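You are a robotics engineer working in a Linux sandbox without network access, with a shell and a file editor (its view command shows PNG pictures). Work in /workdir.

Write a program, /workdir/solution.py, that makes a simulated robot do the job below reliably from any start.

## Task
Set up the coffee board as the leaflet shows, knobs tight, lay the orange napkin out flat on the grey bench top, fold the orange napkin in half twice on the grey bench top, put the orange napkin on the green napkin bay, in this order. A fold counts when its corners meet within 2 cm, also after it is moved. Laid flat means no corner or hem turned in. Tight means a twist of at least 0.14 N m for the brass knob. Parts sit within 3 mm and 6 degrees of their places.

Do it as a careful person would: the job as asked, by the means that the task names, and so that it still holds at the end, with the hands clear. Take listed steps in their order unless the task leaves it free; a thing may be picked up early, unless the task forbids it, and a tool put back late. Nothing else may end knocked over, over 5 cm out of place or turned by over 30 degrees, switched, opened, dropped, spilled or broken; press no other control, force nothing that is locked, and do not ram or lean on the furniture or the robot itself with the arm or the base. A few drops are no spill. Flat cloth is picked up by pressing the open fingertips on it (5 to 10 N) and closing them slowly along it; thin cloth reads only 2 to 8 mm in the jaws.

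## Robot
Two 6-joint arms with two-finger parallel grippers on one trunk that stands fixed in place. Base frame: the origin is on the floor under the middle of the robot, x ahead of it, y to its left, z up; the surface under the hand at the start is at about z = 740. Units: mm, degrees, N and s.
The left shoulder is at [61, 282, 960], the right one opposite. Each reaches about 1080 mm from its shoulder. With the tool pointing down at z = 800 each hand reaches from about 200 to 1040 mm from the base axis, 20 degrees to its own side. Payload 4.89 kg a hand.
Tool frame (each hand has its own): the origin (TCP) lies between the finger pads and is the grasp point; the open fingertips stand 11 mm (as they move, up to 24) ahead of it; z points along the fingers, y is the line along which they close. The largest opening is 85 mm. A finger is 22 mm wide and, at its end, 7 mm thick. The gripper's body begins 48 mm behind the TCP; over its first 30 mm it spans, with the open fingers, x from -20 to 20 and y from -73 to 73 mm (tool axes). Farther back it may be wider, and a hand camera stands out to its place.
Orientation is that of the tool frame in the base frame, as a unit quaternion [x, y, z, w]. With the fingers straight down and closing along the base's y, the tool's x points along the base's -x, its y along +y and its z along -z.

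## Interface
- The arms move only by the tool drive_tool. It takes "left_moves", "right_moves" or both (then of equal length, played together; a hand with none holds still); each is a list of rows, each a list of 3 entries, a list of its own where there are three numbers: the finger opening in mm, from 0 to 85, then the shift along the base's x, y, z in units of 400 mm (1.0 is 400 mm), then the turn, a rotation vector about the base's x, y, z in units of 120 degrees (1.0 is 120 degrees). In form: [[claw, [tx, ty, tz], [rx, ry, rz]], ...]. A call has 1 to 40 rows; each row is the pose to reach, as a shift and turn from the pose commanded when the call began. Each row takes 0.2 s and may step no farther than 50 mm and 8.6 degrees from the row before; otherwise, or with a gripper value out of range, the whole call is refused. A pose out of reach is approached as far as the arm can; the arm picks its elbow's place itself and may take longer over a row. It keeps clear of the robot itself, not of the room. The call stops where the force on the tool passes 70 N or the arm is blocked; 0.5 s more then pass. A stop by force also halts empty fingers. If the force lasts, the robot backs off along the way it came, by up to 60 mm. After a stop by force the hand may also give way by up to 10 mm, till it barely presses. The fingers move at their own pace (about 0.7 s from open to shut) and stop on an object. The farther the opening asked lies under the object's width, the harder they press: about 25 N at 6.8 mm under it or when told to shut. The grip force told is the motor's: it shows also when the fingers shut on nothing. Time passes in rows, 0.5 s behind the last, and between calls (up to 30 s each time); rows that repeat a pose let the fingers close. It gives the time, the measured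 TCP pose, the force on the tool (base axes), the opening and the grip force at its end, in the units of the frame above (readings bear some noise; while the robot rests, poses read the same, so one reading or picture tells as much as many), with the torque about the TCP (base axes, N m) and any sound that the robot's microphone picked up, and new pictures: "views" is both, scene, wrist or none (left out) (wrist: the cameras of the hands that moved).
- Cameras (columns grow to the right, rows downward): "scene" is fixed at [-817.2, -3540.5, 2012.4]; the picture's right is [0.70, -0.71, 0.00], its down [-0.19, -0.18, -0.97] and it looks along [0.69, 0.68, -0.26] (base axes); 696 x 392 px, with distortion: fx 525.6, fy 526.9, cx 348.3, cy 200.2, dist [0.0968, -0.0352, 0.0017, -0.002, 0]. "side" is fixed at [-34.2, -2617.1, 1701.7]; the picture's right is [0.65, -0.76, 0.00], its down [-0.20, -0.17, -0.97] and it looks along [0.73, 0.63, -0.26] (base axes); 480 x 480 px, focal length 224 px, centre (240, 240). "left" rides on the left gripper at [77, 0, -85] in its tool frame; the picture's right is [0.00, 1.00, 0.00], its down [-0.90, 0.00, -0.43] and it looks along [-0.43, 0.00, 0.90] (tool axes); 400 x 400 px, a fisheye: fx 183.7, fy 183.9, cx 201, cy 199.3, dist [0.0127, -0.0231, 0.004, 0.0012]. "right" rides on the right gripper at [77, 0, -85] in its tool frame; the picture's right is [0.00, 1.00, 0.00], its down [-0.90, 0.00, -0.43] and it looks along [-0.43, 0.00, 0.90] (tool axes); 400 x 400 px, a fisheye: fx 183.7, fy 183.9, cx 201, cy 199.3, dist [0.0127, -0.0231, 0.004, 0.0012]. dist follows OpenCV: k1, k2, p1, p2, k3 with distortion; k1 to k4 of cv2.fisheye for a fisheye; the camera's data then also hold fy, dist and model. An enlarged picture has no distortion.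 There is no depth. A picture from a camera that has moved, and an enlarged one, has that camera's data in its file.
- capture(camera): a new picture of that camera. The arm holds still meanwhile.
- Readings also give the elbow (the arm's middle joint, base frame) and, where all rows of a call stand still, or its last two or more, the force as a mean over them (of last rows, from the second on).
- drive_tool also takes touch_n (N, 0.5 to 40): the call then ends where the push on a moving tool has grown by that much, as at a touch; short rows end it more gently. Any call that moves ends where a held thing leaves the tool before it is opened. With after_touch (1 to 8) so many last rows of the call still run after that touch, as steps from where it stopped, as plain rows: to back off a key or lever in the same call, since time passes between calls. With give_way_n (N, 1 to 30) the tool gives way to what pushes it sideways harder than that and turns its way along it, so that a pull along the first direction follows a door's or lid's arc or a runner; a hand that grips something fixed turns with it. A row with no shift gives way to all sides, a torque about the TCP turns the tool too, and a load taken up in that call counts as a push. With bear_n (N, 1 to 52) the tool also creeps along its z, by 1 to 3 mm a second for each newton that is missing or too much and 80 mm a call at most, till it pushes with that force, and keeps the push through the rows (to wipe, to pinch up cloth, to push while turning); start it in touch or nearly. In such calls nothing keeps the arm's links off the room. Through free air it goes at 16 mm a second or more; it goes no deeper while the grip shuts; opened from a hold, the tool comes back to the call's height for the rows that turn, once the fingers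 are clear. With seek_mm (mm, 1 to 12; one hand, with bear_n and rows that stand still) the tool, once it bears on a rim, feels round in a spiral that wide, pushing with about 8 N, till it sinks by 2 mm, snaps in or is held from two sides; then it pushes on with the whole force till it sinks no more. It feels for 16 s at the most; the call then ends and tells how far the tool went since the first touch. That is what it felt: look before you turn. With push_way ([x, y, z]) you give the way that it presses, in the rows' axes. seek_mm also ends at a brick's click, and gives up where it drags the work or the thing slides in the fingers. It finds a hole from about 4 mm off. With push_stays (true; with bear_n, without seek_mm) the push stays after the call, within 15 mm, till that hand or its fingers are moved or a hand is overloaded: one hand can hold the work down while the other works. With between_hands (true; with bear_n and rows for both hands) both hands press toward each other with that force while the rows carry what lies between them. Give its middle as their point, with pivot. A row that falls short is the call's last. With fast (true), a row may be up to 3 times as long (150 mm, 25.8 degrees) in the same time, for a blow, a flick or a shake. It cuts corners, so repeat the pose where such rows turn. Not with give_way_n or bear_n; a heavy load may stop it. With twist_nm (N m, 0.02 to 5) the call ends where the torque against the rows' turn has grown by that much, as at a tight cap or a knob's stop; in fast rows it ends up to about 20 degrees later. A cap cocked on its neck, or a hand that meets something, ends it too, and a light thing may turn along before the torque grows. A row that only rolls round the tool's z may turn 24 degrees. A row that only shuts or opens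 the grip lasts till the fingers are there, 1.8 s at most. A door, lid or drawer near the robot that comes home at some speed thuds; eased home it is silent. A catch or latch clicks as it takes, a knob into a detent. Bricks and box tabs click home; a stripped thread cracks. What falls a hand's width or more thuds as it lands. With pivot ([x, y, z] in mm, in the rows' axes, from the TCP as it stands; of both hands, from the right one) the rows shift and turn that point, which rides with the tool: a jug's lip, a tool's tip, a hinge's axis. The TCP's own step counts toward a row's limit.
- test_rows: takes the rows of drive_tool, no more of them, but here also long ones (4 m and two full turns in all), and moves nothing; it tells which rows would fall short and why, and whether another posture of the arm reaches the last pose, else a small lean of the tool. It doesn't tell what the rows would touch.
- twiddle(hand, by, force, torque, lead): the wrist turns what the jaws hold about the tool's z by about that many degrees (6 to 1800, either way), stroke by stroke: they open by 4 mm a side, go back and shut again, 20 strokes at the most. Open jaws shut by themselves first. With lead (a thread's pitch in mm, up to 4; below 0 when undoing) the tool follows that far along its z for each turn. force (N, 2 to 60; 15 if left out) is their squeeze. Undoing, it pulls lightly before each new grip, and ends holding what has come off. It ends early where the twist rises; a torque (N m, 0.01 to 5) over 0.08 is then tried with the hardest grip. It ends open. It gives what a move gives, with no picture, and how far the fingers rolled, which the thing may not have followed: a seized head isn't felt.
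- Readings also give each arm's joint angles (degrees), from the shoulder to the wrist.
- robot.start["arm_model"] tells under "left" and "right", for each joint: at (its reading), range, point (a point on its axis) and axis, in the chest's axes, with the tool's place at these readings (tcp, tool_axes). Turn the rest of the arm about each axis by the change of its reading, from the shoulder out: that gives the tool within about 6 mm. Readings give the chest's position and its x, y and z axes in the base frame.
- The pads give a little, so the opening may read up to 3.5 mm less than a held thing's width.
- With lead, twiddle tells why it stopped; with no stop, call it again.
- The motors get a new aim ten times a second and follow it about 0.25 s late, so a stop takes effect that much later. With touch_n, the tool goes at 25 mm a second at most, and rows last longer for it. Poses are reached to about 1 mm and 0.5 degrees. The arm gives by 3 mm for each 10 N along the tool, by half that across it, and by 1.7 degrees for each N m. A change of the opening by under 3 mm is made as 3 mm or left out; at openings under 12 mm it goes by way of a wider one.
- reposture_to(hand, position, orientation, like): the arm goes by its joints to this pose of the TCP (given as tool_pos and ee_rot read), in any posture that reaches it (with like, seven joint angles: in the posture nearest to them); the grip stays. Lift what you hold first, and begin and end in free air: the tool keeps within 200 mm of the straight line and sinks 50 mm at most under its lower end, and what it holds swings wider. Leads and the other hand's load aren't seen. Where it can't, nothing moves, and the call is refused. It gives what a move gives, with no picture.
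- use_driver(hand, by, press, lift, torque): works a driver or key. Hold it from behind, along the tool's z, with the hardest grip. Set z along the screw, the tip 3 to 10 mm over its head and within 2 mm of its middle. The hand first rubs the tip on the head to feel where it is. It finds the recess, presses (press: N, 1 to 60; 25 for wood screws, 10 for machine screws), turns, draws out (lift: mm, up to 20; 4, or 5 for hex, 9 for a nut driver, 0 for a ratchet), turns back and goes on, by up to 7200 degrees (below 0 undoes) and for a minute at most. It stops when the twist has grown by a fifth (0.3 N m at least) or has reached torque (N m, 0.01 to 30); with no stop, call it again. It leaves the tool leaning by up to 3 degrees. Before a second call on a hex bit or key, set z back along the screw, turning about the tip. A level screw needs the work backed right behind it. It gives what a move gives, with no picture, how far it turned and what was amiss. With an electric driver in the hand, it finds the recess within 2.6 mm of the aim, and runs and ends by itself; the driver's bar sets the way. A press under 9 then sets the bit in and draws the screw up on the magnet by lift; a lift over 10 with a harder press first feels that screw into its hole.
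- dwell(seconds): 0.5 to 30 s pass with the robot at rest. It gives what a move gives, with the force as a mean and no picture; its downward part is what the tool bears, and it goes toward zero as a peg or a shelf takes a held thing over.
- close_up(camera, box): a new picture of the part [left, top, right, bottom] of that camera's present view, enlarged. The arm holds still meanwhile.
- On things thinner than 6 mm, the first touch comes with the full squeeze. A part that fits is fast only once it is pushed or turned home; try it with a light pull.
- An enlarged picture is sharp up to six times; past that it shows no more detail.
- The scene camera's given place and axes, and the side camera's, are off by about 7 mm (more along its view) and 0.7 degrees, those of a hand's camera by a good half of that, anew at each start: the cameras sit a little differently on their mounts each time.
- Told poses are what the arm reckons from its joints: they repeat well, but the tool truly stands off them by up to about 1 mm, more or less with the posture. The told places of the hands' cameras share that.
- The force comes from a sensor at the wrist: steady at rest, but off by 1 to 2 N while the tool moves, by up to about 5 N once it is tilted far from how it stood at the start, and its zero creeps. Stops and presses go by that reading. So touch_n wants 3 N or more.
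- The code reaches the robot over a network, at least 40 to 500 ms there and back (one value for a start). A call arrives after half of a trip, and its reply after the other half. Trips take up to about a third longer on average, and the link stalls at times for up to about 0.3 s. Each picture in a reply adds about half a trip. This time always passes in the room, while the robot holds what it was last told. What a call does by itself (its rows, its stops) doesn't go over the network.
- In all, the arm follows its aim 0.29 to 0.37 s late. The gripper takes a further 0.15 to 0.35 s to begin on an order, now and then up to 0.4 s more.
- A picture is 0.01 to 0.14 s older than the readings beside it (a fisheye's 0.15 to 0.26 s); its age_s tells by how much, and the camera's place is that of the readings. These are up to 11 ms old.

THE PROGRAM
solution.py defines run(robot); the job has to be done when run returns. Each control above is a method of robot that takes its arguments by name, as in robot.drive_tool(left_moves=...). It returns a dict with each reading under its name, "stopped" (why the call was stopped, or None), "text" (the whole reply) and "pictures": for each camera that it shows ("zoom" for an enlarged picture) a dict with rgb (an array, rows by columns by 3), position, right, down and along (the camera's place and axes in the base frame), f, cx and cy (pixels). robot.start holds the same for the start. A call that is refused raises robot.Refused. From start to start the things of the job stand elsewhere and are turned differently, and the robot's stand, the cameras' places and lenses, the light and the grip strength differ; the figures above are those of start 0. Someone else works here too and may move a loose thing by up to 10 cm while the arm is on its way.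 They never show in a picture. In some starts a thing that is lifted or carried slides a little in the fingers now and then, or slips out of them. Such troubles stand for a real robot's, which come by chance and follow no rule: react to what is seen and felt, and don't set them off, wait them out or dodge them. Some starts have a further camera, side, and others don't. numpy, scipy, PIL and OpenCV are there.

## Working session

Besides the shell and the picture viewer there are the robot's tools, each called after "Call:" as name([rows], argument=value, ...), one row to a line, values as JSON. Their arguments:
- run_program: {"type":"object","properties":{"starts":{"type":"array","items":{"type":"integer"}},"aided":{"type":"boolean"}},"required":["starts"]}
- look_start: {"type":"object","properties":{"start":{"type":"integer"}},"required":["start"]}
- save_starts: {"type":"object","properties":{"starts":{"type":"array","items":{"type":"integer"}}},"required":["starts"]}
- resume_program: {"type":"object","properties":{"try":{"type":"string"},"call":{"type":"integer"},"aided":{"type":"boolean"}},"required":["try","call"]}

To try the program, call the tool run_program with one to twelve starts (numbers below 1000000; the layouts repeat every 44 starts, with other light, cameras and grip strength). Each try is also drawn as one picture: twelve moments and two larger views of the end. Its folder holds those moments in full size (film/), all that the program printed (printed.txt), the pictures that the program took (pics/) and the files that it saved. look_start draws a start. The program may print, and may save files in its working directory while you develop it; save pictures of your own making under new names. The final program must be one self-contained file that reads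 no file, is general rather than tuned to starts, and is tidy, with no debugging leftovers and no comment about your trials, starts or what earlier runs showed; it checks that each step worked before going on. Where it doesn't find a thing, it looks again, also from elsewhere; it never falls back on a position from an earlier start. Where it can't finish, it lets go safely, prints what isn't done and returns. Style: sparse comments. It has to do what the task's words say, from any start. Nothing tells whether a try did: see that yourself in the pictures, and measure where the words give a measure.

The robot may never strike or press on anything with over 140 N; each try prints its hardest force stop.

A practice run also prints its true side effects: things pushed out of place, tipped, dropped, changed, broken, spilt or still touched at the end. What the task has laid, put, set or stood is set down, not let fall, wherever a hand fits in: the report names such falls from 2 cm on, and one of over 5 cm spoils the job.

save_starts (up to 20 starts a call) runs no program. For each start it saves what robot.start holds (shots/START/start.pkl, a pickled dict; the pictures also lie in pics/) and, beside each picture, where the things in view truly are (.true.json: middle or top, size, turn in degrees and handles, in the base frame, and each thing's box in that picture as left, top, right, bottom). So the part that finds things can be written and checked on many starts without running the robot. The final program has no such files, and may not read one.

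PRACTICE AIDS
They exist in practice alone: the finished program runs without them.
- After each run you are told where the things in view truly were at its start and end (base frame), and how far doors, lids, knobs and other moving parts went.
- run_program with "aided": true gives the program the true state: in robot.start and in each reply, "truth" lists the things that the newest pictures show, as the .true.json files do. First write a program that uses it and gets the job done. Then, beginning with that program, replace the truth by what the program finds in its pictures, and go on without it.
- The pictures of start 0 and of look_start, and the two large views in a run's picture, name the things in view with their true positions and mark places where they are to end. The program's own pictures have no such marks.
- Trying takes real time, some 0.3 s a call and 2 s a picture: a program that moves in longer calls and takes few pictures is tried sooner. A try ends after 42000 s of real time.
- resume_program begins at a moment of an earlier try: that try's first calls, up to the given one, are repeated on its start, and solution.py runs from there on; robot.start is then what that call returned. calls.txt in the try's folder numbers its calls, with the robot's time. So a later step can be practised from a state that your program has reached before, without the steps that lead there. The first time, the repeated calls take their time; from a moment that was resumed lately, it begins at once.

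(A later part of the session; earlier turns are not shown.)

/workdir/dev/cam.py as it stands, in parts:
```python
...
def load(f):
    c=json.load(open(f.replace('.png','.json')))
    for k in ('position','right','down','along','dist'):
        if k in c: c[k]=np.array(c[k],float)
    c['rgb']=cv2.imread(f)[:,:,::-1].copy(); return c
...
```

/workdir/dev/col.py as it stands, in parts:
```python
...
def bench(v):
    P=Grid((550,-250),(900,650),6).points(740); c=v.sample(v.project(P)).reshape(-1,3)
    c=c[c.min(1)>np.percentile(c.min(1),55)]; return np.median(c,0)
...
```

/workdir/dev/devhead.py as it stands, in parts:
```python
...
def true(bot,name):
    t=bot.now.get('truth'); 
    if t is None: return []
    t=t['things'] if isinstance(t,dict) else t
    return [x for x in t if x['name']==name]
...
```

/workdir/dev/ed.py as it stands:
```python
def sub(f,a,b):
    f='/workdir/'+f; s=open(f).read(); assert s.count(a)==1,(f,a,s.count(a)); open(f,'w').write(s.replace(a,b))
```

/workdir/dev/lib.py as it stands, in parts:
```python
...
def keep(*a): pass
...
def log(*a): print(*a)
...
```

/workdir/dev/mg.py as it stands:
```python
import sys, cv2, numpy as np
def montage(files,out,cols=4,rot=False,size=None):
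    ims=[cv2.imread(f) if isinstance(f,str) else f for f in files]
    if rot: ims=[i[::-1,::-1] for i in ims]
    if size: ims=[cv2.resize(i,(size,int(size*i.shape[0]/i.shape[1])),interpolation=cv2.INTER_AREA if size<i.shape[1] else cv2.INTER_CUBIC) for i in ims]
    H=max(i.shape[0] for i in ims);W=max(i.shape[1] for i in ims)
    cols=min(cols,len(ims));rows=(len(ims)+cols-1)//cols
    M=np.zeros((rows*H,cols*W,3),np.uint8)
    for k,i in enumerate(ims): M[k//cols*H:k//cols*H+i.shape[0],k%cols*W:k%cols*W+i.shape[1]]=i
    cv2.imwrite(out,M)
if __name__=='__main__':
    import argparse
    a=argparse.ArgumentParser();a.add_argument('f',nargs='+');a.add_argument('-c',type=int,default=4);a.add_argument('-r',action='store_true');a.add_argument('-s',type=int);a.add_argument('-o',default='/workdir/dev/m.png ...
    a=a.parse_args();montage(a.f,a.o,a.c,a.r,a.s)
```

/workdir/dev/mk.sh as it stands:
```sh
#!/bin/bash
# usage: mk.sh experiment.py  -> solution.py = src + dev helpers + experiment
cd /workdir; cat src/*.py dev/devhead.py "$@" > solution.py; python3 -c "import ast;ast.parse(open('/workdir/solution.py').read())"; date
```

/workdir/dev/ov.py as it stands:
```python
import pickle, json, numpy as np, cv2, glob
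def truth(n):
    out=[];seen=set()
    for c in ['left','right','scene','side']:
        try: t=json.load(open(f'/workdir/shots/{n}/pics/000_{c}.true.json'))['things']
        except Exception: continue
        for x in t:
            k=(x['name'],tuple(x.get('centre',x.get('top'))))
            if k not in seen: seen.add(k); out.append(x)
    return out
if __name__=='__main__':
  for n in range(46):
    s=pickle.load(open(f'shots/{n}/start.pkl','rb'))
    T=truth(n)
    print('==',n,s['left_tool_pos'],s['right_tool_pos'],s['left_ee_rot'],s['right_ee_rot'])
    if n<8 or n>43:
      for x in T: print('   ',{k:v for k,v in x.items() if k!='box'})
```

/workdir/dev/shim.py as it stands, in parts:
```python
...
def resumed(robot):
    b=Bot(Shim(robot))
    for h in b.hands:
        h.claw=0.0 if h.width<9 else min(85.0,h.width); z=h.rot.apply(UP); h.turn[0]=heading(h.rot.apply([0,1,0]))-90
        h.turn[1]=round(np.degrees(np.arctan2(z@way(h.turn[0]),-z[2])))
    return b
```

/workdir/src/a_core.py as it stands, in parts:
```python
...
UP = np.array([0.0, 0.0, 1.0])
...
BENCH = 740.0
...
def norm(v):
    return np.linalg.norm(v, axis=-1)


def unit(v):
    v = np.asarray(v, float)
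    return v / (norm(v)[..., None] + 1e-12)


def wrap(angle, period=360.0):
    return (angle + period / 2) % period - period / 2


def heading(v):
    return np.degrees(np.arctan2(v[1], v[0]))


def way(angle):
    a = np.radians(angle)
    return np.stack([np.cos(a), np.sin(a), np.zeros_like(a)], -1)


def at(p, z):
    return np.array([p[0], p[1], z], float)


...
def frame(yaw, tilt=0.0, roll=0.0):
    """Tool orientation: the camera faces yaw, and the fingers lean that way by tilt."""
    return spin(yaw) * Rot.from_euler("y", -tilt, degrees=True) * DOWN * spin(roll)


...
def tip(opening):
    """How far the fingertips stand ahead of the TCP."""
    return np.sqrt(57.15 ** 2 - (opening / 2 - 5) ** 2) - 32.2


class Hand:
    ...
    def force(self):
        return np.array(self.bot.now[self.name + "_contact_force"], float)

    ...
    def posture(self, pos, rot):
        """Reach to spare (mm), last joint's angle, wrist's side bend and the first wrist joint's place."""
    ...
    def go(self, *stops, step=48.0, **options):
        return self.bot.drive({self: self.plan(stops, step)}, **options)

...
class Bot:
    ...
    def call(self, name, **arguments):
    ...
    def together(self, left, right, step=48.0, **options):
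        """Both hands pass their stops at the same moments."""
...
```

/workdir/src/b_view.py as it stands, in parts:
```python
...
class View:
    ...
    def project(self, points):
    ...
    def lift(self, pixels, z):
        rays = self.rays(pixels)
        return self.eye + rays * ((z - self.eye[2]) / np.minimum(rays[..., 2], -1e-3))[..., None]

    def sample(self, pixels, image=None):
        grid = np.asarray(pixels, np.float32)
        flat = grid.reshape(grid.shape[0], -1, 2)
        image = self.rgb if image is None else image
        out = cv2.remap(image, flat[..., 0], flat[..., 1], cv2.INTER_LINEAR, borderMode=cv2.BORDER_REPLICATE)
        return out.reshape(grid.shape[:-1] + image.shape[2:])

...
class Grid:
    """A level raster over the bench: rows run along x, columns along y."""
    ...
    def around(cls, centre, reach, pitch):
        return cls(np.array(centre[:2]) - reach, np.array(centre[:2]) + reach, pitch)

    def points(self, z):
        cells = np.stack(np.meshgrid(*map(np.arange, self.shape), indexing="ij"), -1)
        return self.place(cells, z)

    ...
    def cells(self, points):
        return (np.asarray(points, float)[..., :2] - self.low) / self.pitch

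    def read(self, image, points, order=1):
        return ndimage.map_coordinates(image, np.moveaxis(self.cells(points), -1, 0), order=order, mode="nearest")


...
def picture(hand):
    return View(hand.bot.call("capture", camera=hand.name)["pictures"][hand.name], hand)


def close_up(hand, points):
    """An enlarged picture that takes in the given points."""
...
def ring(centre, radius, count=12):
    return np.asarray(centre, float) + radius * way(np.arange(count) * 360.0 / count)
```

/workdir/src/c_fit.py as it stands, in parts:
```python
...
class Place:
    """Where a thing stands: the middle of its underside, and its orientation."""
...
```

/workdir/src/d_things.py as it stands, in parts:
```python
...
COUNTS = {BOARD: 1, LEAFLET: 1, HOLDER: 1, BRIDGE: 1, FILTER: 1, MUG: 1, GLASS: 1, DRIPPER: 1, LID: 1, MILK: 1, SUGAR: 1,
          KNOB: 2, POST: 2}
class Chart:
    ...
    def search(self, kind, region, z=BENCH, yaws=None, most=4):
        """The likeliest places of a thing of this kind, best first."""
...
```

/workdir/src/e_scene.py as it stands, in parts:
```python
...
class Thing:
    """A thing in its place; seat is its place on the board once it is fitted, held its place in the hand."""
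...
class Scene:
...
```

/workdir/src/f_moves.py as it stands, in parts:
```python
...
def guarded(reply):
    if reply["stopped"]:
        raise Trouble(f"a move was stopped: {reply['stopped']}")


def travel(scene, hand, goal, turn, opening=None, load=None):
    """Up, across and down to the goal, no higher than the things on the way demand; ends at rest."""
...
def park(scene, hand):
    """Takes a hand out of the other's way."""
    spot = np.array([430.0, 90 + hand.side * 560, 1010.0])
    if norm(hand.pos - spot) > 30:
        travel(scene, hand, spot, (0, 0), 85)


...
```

```bash
cd /workdir && cat > src/h_cloth.py <<'E'
# ---------------------------------------------------------------- handling cloth

SIDE = 270.0


def fingertips(point, height=0.0, tilt=0.0, yaw=0.0, opening=0.0):
    """The TCP that puts the fingertips this high over a point of the bench."""
    return at(point, BENCH + height + 11 * abs(np.sin(np.radians(tilt)))) - frame(yaw, tilt).apply(tip(opening) * UP)


def bulk(hand, pos, turn, opening):
    """The hand, wrist and forearm as balls (x, y, z, radius)."""
    rot, half = frame(*turn), opening / 2
    balls = np.array([(0, 0, 10, 14 + half), (0, 0, -35, 36 + half), (0, 32, -70, 40), (0, -32, -70, 40), (-35, 0, -100, 28),
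                      (45, 0, -100, 28), (80, 0, -100, 26), (0, 0, -150, 48), (0, 0, -hand.length, 64)], float)
    balls[:, :3] = rot.apply(balls[:, :3]) + pos
    joint = hand.posture(pos, rot)[3]
    back = unit(hand.base + 450 * UP - joint)
    arm = [(*point, 62) for point in ((joint + balls[-1, :3]) / 2, joint, joint + 110 * back, joint + 220 * back)]
    return np.r_[balls, arm]


def hands_apart(poses, opening):
    """The gap between the two arms in these poses."""
    a, b = (bulk(hand, pos, turn, opening) for hand, (pos, turn) in poses.items())
    return (norm(a[:, None, :3] - b[:, :3]) - a[:, None, 3] - b[:, 3]).min()


def drive_all(bot, stops, **options):
    if len(stops) == 2:
        return bot.together(stops[bot.left], stops[bot.right], **options)
    (hand, own), = stops.items()
    return hand.go(*own, **options)


def squeeze(hands, openings, **options):
    """Works the fingers through these openings while the hands stay where they are."""
    for hand in hands:
        hand.claw = float(openings[-1])
    rows = [[float(opening), [0, 0, 0], [0, 0, 0]] for opening in openings]
    return hand.bot.call("drive_tool", **{hand.name + "_moves": rows for hand in hands}, **options)


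def has_cloth(hand):
    return hand.claw == 0 and 0.7 < hand.width < 14


def pinch(scene, nips, opening, force=7, by=6):
    """Presses the open fingertips on the cloth and closes them along it; nips gives each hand its point and yaw."""
    for hand in sorted(nips, key=lambda hand: hand.side):
        point, yaw = nips[hand]
        if norm((hand.pos - point)[:2]) > 30 or abs(wrap(hand.turn[0] - yaw)) > 30:
            travel(scene, hand, fingertips(point, 70), (yaw, 0), opening)
    guarded(drive_all(scene.bot, {hand: [(fingertips(point, 25), (yaw, 0), opening), (fingertips(point, 4, opening=opening),), (None,)]
                                  for hand, (point, yaw) in nips.items()}, step=25))
    squeeze(nips, [opening] * 4 + list(np.arange(opening - by, 0, -by)) + [0, 0], bear_n=force)
    drive_all(scene.bot, {hand: [(hand.pos + 14 * UP,), (None,)] for hand in nips}, step=7)
    return [hand for hand in nips if has_cloth(hand)]


def let_go(hands, opening=20.0):
    squeeze(hands, [opening] * 3)
    drive_all(hands[0].bot, {hand: [(hand.pos + 20 * UP,), (hand.pos + 70 * UP,)] for hand in hands}, step=20)


def span(bot):
    """Middle, facing and distance of the two hands."""
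    across = at(bot.left.pos - bot.right.pos, 0)
    return (bot.left.pos + bot.right.pos) / 2, heading(across) - 90, norm(across)


def carry(bot, stops, step=35.0, **options):
    """Moves the cloth between the hands through stops (middle, fingertip height, facing, distance)."""
    middle, facing, apart = span(bot)
    now, paths, first = np.r_[middle[:2], middle[2] - tip(0) - BENCH, facing, apart], {hand: [] for hand in bot.hands}, facing
    for middle, height, facing, apart in stops:
        goal = np.r_[middle[:2], height, now[3] + wrap(facing - now[3]), apart]
        count = int(abs(goal[3] - now[3]) / 12) + 1
        for state in np.linspace(now, goal, count + 1)[1:]:
            for hand in bot.hands:
                point = at(state, 0) + hand.side * state[4] / 2 * way(state[3] + 90)
                paths[hand].append((fingertips(point, state[2]), (hand.turn[0] + state[3] - first, 0)))
        now = goal
    return drive_all(bot, paths, step=step, **options)
E
cat >> dev/shim.py <<'E'
def restore(robot,state):
    b=resumed(robot); sc=Scene(b); K={k.name:k for k in COUNTS}
    sc.things=[Thing(K[n],Place(p,y)) for n,p,y in state['things']]; sc.fronts=state['fronts']
    for h,(m,w) in zip(b.hands,state['hands']): h.mount=np.array(m); h.white=np.array(w)
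    return b,sc
E
python3 - <<'E'
import glob,re
S={int(f.split('start')[1].split('/')[0]):eval(re.search(r'STATE (.*)',open(f).read())[1]) for f in glob.glob('/workdir/runs/017_start*/log.txt') if 'STATE' in open(f).read()}
open('/workdir/dev/states.py','w').write('STATES='+repr(S)+'\n')
E
cat > dev/cx.py <<'E'
def nap(b,tag=''):
    if not true(b,'orange napkin'): picture(b.right)
    if not true(b,'orange napkin'): picture(b.left)
    t=true(b,'orange napkin')[0]; C=np.array(t['own_corners'],float)
    if tag: log(tag,'t',int(b.now['time']),str((C-[0,0,740]).astype(int).tolist()).replace(' ',''),'sides',*norm(C-np.roll(C,-1,0)).round().astype(int),'open',t['lies_open'],'top',int(t['top_z']-740))
    return C
SH=[0]
def save(im,tag):
    cv2.putText(im,tag,(2,20),0,.7,(0,0,0),2); SH[0]+=1; cv2.imwrite(f's{SH[0]:02d}.png',im)
def mark(v,c,tag,reach=200):
    b=v.hand.bot; g=Grid.around(c,reach,reach/200); im=v.sample(v.project(g.points(741)))[::-1,::-1,::-1].astype(np.uint8).copy()
    C=nap(b,tag); keep('nap',v,C)
    for i,p in enumerate(C):
        q=400-g.cells(v.lift(v.project(p),741))[::-1]; q=tuple(int(x) for x in q); cv2.circle(im,q,2,(255,0,0),-1); cv2.putText(im,f'{i}:{int(p[2]-740)}',q,0,.55,(255,0,0))
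    save(im,f"{tag} {true(b,'orange napkin')[0]['lies_open']}"); return C
def shot(sc,c,tag,reach=200,h=None):
    h=h or sc.bot.right; park(sc,h.other); travel(sc,h,at(c,1060)+[35,0,0],(0,0),85)
    return mark(close_up(h,ring(at(c,740),reach)),c,tag,reach)
def peek(h,p,tag,r=35):
    v=close_up(h,np.r_[ring(p,r),[p+r*UP]]); save(v.rgb[::-1,::-1,::-1].astype(np.uint8).copy(),tag)
def ends(C):
    o=np.argsort(-C[:,0]); far=C[o[:2]]; near=C[o[2:]]; return far[np.argsort(-far[:,1])],near[np.argsort(-near[:,1])]
E
cat > dev/c6.py <<'E'
def run(robot):
    b,sc=restore(robot,STATES[11]); L,R=b.hands; X=425; yc=10; c=np.array([X+170,yc,740.])
    C=shot(sc,c,'init'); pair=[C[1],C[2]]
    V=[(27,6,44,0,7),(22,6,32,0,7),(30,10,54,0,7),(27,14,40,0,7),(22,22,36,45,7),(22,22,36,-45,7),(27,4,44,0,10),(14,6,24,0,7),(27,6,44,0,5)]
    for it in range(9):
        e=unit(at(pair[0]-pair[1],0)); n=np.cross(e,UP); n=n*np.sign(n@(C.mean(0)-pair[0])); todo=[L,R]
        for k in range(3):
            al,ins,op,ang,f=var=V[(it+2*k)%9]
            N={h:(p-h.side*e*al+n*ins,heading(e)-90+h.side*ang) for h,p in zip((L,R),pair)}
            gap=hands_apart({h:(fingertips(p),(y,0)) for h,(p,y) in N.items()},op)
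            if gap<5: log('tight',gap); return
            got=pinch(sc,{h:N[h] for h in todo},op,f); C=nap(b)
            log('  pinch',var,'gap',int(gap),*[f"{h.name} {h.width} {h.rot.inv().apply(C[norm(C-h.pos).argmin()]-h.pos+tip(0)*UP).round()}" for h in todo])
            todo=[h for h in todo if h not in got]
            if not todo: break
            pair=[C[norm(C-p).argmin()] for p in pair]
        m,fa,W=span(b)
        r=carry(b,[(m,150,fa,W),((m+[X+40,yc,0])/2,300,fa/2,W),([X+40,yc],300,0,W)])
        r=b.call('drive_tool',**{h.name+'_moves':[[0,[0,h.side*k*2/400,0],[0,0,0]] for k in range(1,26)] for h in b.hands},touch_n=3)
        W2=span(b)[2]; C=nap(b); log('  taut',int(W),int(W2),L.force[1],R.force[1],L.width,R.width,'corner dist',[int(norm(C-h.pos+tip(0)*UP).min()) for h in b.hands],(r['stopped'] or '')[:20]); W=W2-6
        pts=[(X-30,300),(X-30,215),(X+20,190),(X+235,30),(X+275,12),(X+305,3),(X+305,3)] if it%2 else [(X+10,275),(X+50,245),(X+250,40),(X+285,14),(X+315,3),(X+315,3)]
        r=carry(b,[([x,yc],z,0,W) for x,z in pts])
        if r['stopped']: log(r['stopped'][:60])
        let_go(b.hands); C=shot(sc,c,f'it{it}'); far,pair=ends(C)
        if norm(pair[0]-pair[1])<220:
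            k=norm(C-np.roll(C,-1,0)).argmax(); pair=sorted([C[k],C[(k+1)%4]],key=lambda p:-p[1])
E
dev/mk.sh dev/shim.py dev/states.py dev/cx.py dev/c6.py; cat > /tmp/r.py <<'E'
exec(open('/workdir/dev/lib.py').read())
class FR: pass
r=FR(); r.start=pickle.load(open('shots/11/start.pkl','rb')); b=Bot(r); L,R=b.hands
print(L.length,L.link,L.offset)
for a in (-90,-75,-45,0,45,75,90):
    print(a,[int(hands_apart({h:(fingertips(np.array([580,-30,0])+h.side*d/2*way(a+90)),(a,0)) for h in b.hands},44)) for d in (130,170,200,230)])
E
python3 /tmp/r.py
```

```text
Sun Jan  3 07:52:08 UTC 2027
242.05304999999996 99.96625999999999 134.01885000000001
-90 [-14, 26, 56, 86]
-75 [-14, 25, 55, 86]
-45 [-13, 26, 56, 86]
0 [-14, 26, 56, 86]
45 [-13, 26, 56, 86]
75 [-14, 25, 55, 86]
90 [-14, 26, 56, 86]
```

Call:
resume_program(try="017_start11", call=290, aided=true)

```text
start 11: the program ran to its end; ended at 987 s after 10 calls; force stops 0; side effects: cof napkin is still touched; picture: runs/021_start11/film.png
truly, at the start (base frame, mm): coffee board middle [710.0, 403.0, 753.0], turned -92.0 degrees; stand bridge middle [789.0, -297.0, 745.0], turned -67.0 degrees; coffee dripper middle [494.0, 313.0, 771.0], turned 4.0 degrees; stand post middle [875.0, -75.0, 811.0], turned -75.0 degrees; stand post middle [889.0, -129.0, 811.0], turned -75.0 degrees; mesh filter middle [532.0, 417.0, 762.0], turned -110.0 degrees; enamel mug middle [517.0, 558.0, 770.0], turned 144.0 degrees; sugar pot middle [578.0, 654.0, 760.0], turned 146.0 degrees; milk pot middle [482.0, 159.0, 767.0], turned -42.0 degrees; small water glass middle [560.0, 229.0, 771.0], turned -94.0 degrees; sugar pot lid middle [557.0, 745.0, 752.0], turned 114.0 degrees; brass knob middle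 [766.0, 54.0, 748.0], turned 0.0 degrees; brass knob middle [632.0, -79.0, 748.0], turned -6.0 degrees; orange napkin middle [561.0, -20.0, 757.0], its own corners [[672.0, 48.0, 741.0], [658.0, -9.0, 741.0], [432.0, -57.0, 741.0], [542.0, -39.0, 767.0]], 27% lying open; grey bench top top [780.0, 200.0, 740.0], turned -90.0 degrees; green napkin bay top [714.0, 500.0, 748.0], turned -92.0 degrees
truly, at the end (base frame, mm): coffee board middle [707.0, 403.0, 753.0], turned -93.0 degrees; stand bridge middle [751.0, 308.0, 863.0], turned 88.0 degrees; coffee dripper middle [751.0, 309.0, 887.0], turned 76.0 degrees; stand post middle [753.0, 366.0, 813.0], turned -3.0 degrees; stand post middle [749.0, 252.0, 813.0], turned -94.0 degrees; mesh filter middle [752.0, 309.0, 898.0], turned -52.0 degrees; enamel mug middle [740.0, 309.0, 778.0], turned -93.0 degrees; sugar pot middle [648.0, 375.0, 768.0], turned 145.0 degrees; milk pot middle [645.0, 310.0, 775.0], turned -14.0 degrees; small water glass middle [642.0, 248.0, 779.0], turned -36.0 degrees; sugar pot lid middle [648.0, 375.0, 793.0], turned 36.0 degrees; brass knob middle [753.0, 366.0, 876.0], turned -11.0 degrees; orange napkin middle [571.0, -22.0, 753.0], its own corners [[674.0, 49.0, 757.0], [644.0, -13.0, 750.0], [449.0, -57.0, 741.0], [550.0, -37.0, 767.0]], 27% lying open; grey bench top top [780.0, 200.0, 740.0], turned -90.0 degrees; green napkin bay top [712.0, 501.0, 748.0], turned -93.0 degrees; post holder middle [882.0, -102.0, 752.0], turned -75.0 degrees
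```

```bash
cd /workdir; cut -c1-170 runs/021_start11/log.txt; python3 dev/mg.py runs/021_start11/s*.png -c 5 -s 310
```

```text
init t 963 [[672,48,1],[658,-9,1],[432,-57,1],[542,-39,27]] sides 59 231 114 159 open 0.27 top 56
  pinch (27, 6, 44, 0, 7) gap 33 left 3.6 [-7. 13.  3.] right 0.0 [-10. -10.  11.]
tight -4.07
```

View /workdir/dev/m.png

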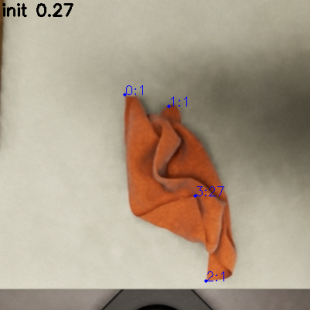

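```bash
cd /workdir && python3 - <<'E'
exec(open('/workdir/dev/ed.py').read())
F='dev/c6.py'
sub(F,"for k in range(3):\n            al,ins,op,ang,f=var=V[(it+2*k)%9]","for k in range(5):\n            al,ins,op,ang,f=var=V[(it+2*k)%9] if it else (20,8,50,20*k,7)")
sub(F,"""            gap=hands_apart({h:(fingertips(p),(y,0)) for h,(p,y) in N.items()},op)
            if gap<5: log('tight',gap); return
""","""            gap=hands_apart({h:(fingertips(p),(y,0)) if h in todo else (h.pos,h.turn) for h,(p,y) in N.items()},op)
            if gap<5 and len(todo)==1:
                o=todo[0].other; o.go((o.pos+o.side*e*25+10*UP,)); continue
            if gap<5: log('tight',gap); return
""")
sub(F,"        m,fa,W=span(b)","        if todo: let_go(b.hands); log('gave up'); return\n        m,fa,W=span(b)")
E
dev/mk.sh dev/shim.py dev/states.py dev/cx.py dev/c6.py
```

```text
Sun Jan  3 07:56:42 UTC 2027
```

Call:
resume_program(try="017_start11", call=290, aided=true)

```text
start 11: the program ran to its end; ended at 1193 s after 63 calls; force stops 0; side effects: none; picture: runs/022_start11/film.png
truly, at the start (base frame, mm): coffee board middle [710.0, 403.0, 753.0], turned -92.0 degrees; stand bridge middle [789.0, -297.0, 745.0], turned -67.0 degrees; coffee dripper middle [494.0, 313.0, 771.0], turned 4.0 degrees; stand post middle [875.0, -75.0, 811.0], turned -75.0 degrees; stand post middle [889.0, -129.0, 811.0], turned -75.0 degrees; mesh filter middle [532.0, 417.0, 762.0], turned -110.0 degrees; enamel mug middle [517.0, 558.0, 770.0], turned 144.0 degrees; sugar pot middle [578.0, 654.0, 760.0], turned 146.0 degrees; milk pot middle [482.0, 159.0, 767.0], turned -42.0 degrees; small water glass middle [560.0, 229.0, 771.0], turned -94.0 degrees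; sugar pot lid middle [557.0, 745.0, 752.0], turned 114.0 degrees; brass knob middle [766.0, 54.0, 748.0], turned 0.0 degrees; brass knob middle [632.0, -79.0, 748.0], turned -6.0 degrees; orange napkin middle [561.0, -20.0, 757.0], its own corners [[672.0, 48.0, 741.0], [658.0, -9.0, 741.0], [432.0, -57.0, 741.0], [542.0, -39.0, 767.0]], 27% lying open; grey bench top top [780.0, 200.0, 740.0], turned -90.0 degrees; green napkin bay top [714.0, 500.0, 748.0], turned -92.0 degrees
truly, at the end (base frame, mm): coffee board middle [707.0, 403.0, 753.0], turned -93.0 degrees; stand bridge middle [751.0, 308.0, 863.0], turned 88.0 degrees; coffee dripper middle [751.0, 309.0, 887.0], turned 76.0 degrees; stand post middle [753.0, 366.0, 813.0], turned -3.0 degrees; stand post middle [749.0, 252.0, 813.0], turned -94.0 degrees; mesh filter middle [752.0, 309.0, 898.0], turned -52.0 degrees; enamel mug middle [740.0, 309.0, 778.0], turned -93.0 degrees; sugar pot middle [648.0, 375.0, 768.0], turned 145.0 degrees; milk pot middle [645.0, 310.0, 775.0], turned -14.0 degrees; small water glass middle [642.0, 248.0, 779.0], turned -36.0 degrees; sugar pot lid middle [648.0, 375.0, 793.0], turned 36.0 degrees; brass knob middle [753.0, 366.0, 876.0], turned -11.0 degrees; brass knob middle [749.0, 252.0, 876.0], turned 34.0 degrees; orange napkin middle [635.0, 109.0, 749.0], its own corners [[565.0, 195.0, 746.0], [732.0, 136.0, 741.0], [549.0, 101.0, 753.0], [546.0, 99.0, 742.0]], 36% lying open; grey bench top top [780.0, 200.0, 740.0], turned -90.0 degrees; green napkin bay top [712.0, 501.0, 748.0], turned -93.0 degrees
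```

```bash
cd /workdir; cut -c1-170 runs/022_start11/log.txt; python3 dev/mg.py runs/022_start11/s*.png -c 5 -s 310
```

```text
init t 963 [[672,48,1],[658,-9,1],[432,-57,1],[542,-39,27]] sides 59 231 114 159 open 0.27 top 56
  pinch (20, 8, 50, 0, 7) gap 47 left 1.6 [ 1. 27.  8.] right 0.0 [-16.   1.  10.]
  pinch (20, 8, 50, 20, 7) gap 30 right 0.0 [-25. -34.  11.]
  pinch (20, 8, 50, 40, 7) gap 53 right 0.4 [-15. -18.  10.]
  pinch (20, 8, 50, 60, 7) gap 35 right 0.0 [-18.  -9.   4.]
  pinch (20, 8, 50, 80, 7) gap 21 right 2.0 [-12.  -9.  10.]
  taut 195 216 -2.1 2.9 1.6 1.6 corner dist [102, 18] stopped in row 7 (ri
it0 t 1085 [[631,177,1],[694,70,1],[765,-105,1],[661,-92,1]] sides 124 189 105 271 open 0.42 top 28
  pinch (22, 6, 32, 0, 7) gap 82 left 0.0 [13.  5. 10.] right 1.6 [  1. -15.   9.]
  pinch (27, 14, 40, 0, 7) gap 61 left 2.0 [14.  9. 10.]
  taut 203 204 -2.7 3.1 2.0 2.0 corner dist [19, 16] stopped in row 3 (le
it1 t 1145 [[717,135,2],[540,121,1],[545,-138,1],[720,-115,4]] sides 178 259 177 250 open 0.75 top 19
  pinch (30, 10, 54, 0, 7) gap 55 left 2.0 [ 9. 16. 10.] right 6.8 [ 20. -11.   0.]
  taut 195 198 0.5 0.6 2.0 4.8 corner dist [20, 214] stopped in row 3 (ri
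it2 t 1191 [[565,195,6],[732,136,1],[549,101,13],[546,99,2]] sides 177 187 12 98 open 0.36 top 26
tight -11.68
```

View /workdir/dev/m.png

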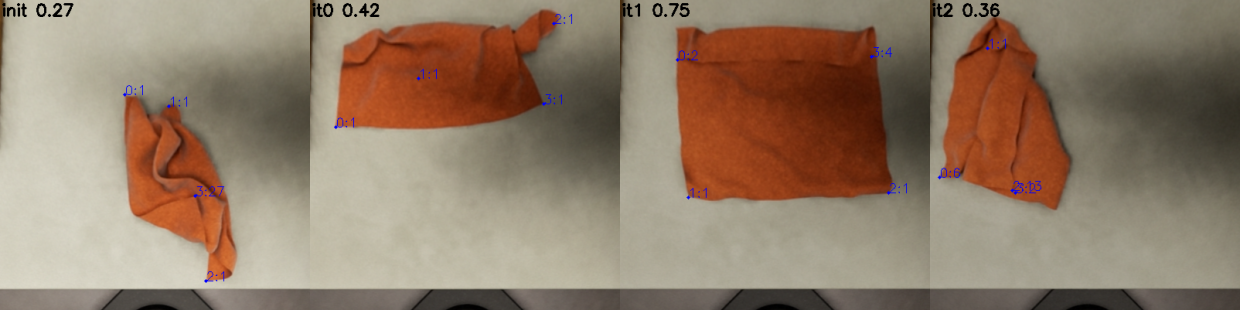

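```bash
cd /workdir && sed -n '38,62p' runs/022_start11/trace.txt | sed "s/\['head pan.*//; s/drive_tool//; s/rt=[0-9]*//" | cut -c1-250; ls runs/022_start11/film
```

```text
38 t=1110.3   {} left [641.8, 134.8, 767.1] w=40.0 F=[0.3, 0.3, -0.4]  []
39 t=1119.8   {'bear_n': 7} left [643.3, 133.4, 765.1] w=4.0 F=[0.4, -1.6, 5.5]  []
40 t=1122.3   {} left [641.8, 134.0, 775.6] w=2.0 F=[0.5, -3.2, -1.1]  []
41 t=1126.1   {} left [464.7, 111.5, 1064.4] w=2.0 F=[0.4, -3.0, -0.8] right [465.6, -91.8, 1064.4] w=2.0 F=[0.4, 4.6, 0.5]  []
42 t=1127.9   {'touch_n': 3} left [464.9, 112.3, 1064.8] w=2.0 F=[0.2, -2.7, -0.6] right [465.4, -92.4, 1064.8] w=2.0 F=[0.4, 3.1, -0.1] STOP:stopped in row 3 (left hand): the force on the tool changed by as much as was asked; the commanded pose now 
43 t=1133.5   {} left [730.6, 110.6, 768.1] w=2.0 F=[-0.1, -1.2, -0.5] right [730.0, -90.5, 767.9] w=1.6 F=[-0.6, 2.0, 2.9]  []
44 t=1135.6   {} left [730.3, 110.5, 768.1] w=20.0 F=[-0.1, 0.1, -0.7] right [730.3, -90.6, 767.0] w=19.6 F=[-0.6, 0.6, 0.2]  []
45 t=1137.5   {} left [730.5, 110.2, 837.6] w=20.0 F=[0.5, 0.5, -0.4] right [729.7, -90.7, 836.9] w=19.6 F=[0.9, 0.5, -0.5]  []
46 t=1142.4   {} left [429.7, 649.7, 1009.6] w=84.8 F=[0.7, 0.3, -0.5]  []
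47 t=1145.7   {} right [630.1, 10.0, 1060.1] w=85.2 F=[-0.3, 1.3, 0.4]  []
48 t=1145.7  close_up {'camera': 'right', 'box': [112, 47, 286, 221]}  
49 t=1149.8   {} right [555.0, -107.7, 834.9] w=54.3 F=[-0.5, 1.6, 0.6]  []
50 t=1154.3   {} left [550.5, 90.8, 834.6] w=54.0 F=[0.0, 0.6, -0.4]  []
51 t=1156.6   {} left [550.0, 92.3, 764.5] w=54.0 F=[0.3, 0.0, -0.1] right [554.2, -107.7, 763.7] w=54.3 F=[0.2, 0.6, 0.3]  []
52 t=1167.4   {'bear_n': 7} left [551.1, 88.4, 765.6] w=2.0 F=[1.7, -7.8, 6.9] right [554.0, -105.8, 765.4] w=6.4 F=[-1.5, 8.6, 8.5]  []
53 t=1169.3   {} left [550.6, 89.3, 775.5] w=2.0 F=[0.8, -7.0, -1.3] right [553.4, -106.1, 776.1] w=6.8 F=[-0.2, 8.2, 0.3]  []
54 t=1172.9   {} left [465.3, 108.0, 1064.4] w=2.0 F=[0.3, -7.7, -0.6] right [465.0, -87.3, 1064.5] w=6.8 F=[-0.2, 8.5, 0.9]  []
55 t=1174.5   {'touch_n': 3} left [464.9, 109.5, 1064.0] w=2.0 F=[0.0, 0.5, -0.4] right [465.2, -88.5, 1063.7] w=4.8 F=[0.2, 0.6, 0.2] STOP:stopped in row 3 (right hand): the force on the tool changed by as much as was asked; the commanded pose now l
56 t=1179.4   {} left [739.7, 105.7, 767.8] w=2.0 F=[0.1, 0.2, 0.2] right [739.9, -85.4, 768.3] w=0.0 F=[0.0, 1.5, -0.2]  []
57 t=1181.7   {} left [739.6, 105.7, 767.9] w=20.0 F=[0.2, 0.0, 0.0] right [740.4, -86.4, 768.4] w=20.0 F=[-0.1, 1.0, -0.4]  []
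58 t=1183.7   {} left [739.6, 105.7, 837.3] w=20.0 F=[0.3, 0.5, -0.6] right [740.2, -85.6, 838.2] w=20.0 F=[-0.1, 1.5, 0.3]  []
59 t=1188.7   {} left [429.9, 649.6, 1010.5] w=85.2 F=[0.5, 0.1, -0.4]  []
60 t=1191.8   {} right [629.6, 10.3, 1060.3] w=84.8 F=[0.4, 0.4, 0.0]  []
61 t=1191.8  close_up {'camera': 'right', 'box': [113, 47, 287, 221]}  
00_953s.png
01_953s.png
02_1007s.png
03_1007s.png
04_1061s.png
05_1061s.png
06_1120s.png
07_1120s.png
08_1179s.png
09_1179s.png
10_1193s.png
11_1193s.png
```

```bash
cd /workdir && ls -la . src dev && wc -l src/*.py
```

```text
.:
total 120
drwxr-xr-x  8 agent agent  4096 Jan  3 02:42 .
drwxr-xr-x 22 root  root   4096 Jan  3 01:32 ..
drwxr-xr-x  2 agent agent  4096 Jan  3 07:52 dev
drwxr-xr-x  2 agent agent  4096 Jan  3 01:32 pics
drwxr-xr-x 60 agent agent  4096 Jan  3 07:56 runs
drwxr-xr-x 48 agent agent  4096 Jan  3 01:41 shots
-rw-r--r--  1 agent agent 82571 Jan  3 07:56 solution.py
drwxr-xr-x  2 agent agent  4096 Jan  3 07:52 src
drwxr-xr-x  3 agent agent  4096 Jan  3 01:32 start0

dev:
total 7652
drwxr-xr-x 2 agent agent    4096 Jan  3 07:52 .
drwxr-xr-x 8 agent agent    4096 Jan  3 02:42 ..
-rw-r--r-- 1 agent agent    1046 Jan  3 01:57 c1.py
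-rw-r--r-- 1 agent agent    3724 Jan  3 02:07 c2.py
-rw-r--r-- 1 agent agent     891 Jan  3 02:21 c3.py
-rw-r--r-- 1 agent agent    1405 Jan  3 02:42 c4.py
-rw-r--r-- 1 agent agent    1251 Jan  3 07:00 c5.py
-rw-r--r-- 1 agent agent    2217 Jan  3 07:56 c6.py
-rw-r--r-- 1 agent agent    1280 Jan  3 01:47 cam.py
-rw-r--r-- 1 agent agent    3260 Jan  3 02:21 cl.py
-rw-r--r-- 1 agent agent    2743 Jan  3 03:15 col.py
-rw-r--r-- 1 agent agent    1436 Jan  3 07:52 cx.py
-rw-r--r-- 1 agent agent    2266 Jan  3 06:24 devhead.py
-rw-r--r-- 1 agent agent     128 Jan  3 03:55 ed.py
-rw-r--r-- 1 agent agent    2493 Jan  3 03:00 g1.py
-rw-r--r-- 1 agent agent     691 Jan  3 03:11 g2.py
-rw-r--r-- 1 agent agent    1584 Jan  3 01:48 lay.py
-rw-r--r-- 1 agent agent     626 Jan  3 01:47 leaf.py
-rw-r--r-- 1 agent agent    3521 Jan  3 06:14 leaflets.pkl
-rw-r--r-- 1 agent agent    4910 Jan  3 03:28 lib.py
-rw-r--r-- 1 agent agent  423998 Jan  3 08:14 m.png
-rw-r--r-- 1 agent agent 1999759 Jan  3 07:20 m0.png
-rw-r--r-- 1 agent agent 1643260 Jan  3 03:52 m2.png
-rw-r--r-- 1 agent agent 1733897 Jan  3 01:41 m4.png
-rw-r--r-- 1 agent agent 1845930 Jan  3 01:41 m8.png
-rw-r--r-- 1 agent agent    1579 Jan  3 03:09 mb.py
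-rw-r--r-- 1 agent agent     948 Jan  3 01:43 mg.py
-rwxr-xr-x 1 agent agent     228 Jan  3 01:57 mk.sh
-rw-r--r-- 1 agent agent     287 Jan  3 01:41 mont.py
-rw-r--r-- 1 agent agent     805 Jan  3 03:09 mounts.pkl
-rw-r--r-- 1 agent agent    2254 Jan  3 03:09 mp.py
-rw-r--r-- 1 agent agent    1138 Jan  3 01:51 naps.py
-rw-r--r-- 1 agent agent     699 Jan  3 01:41 ov.py
-rw-r--r-- 1 agent agent    1865 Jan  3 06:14 reach.py
-rw-r--r-- 1 agent agent     795 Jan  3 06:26 s1.py
-rw-r--r-- 1 agent agent    2287 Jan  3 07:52 shim.py
-rw-r--r-- 1 agent agent    5398 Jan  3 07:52 states.py
-rwxr-xr-x 1 agent agent     213 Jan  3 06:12 sumb.sh
-rw-r--r-- 1 agent agent    1399 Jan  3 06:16 t1.py
-rw-r--r-- 1 agent agent     696 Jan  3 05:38 t2.py
-rw-r--r-- 1 agent agent     523 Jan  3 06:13 t3.py
-rw-r--r-- 1 agent agent    1708 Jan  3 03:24 td.py
-rw-r--r-- 1 agent agent     901 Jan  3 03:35 tl.py
-rw-r--r-- 1 agent agent    1213 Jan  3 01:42 x0.py
-rw-r--r-- 1 agent agent      14 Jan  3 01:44 x1.py
-rw-r--r-- 1 agent agent    1240 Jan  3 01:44 xb.py

src:
total 92
drwxr-xr-x 2 agent agent  4096 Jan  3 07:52 .
drwxr-xr-x 8 agent agent  4096 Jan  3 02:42 ..
-rw-r--r-- 1 agent agent  8854 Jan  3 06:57 a_core.py
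-rw-r--r-- 1 agent agent  7229 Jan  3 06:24 b_view.py
-rw-r--r-- 1 agent agent  7029 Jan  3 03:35 c_fit.py
-rw-r--r-- 1 agent agent  9319 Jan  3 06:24 d_things.py
-rw-r--r-- 1 agent agent 10430 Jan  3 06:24 e_scene.py
-rw-r--r-- 1 agent agent  4549 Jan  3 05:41 f_moves.py
-rw-r--r-- 1 agent agent 17515 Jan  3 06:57 g_board.py
-rw-r--r-- 1 agent agent  4042 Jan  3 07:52 h_cloth.py
  218 src/a_core.py
  158 src/b_view.py
  157 src/c_fit.py
  147 src/d_things.py
  200 src/e_scene.py
   95 src/f_moves.py
  354 src/g_board.py
   84 src/h_cloth.py
 1413 total
```

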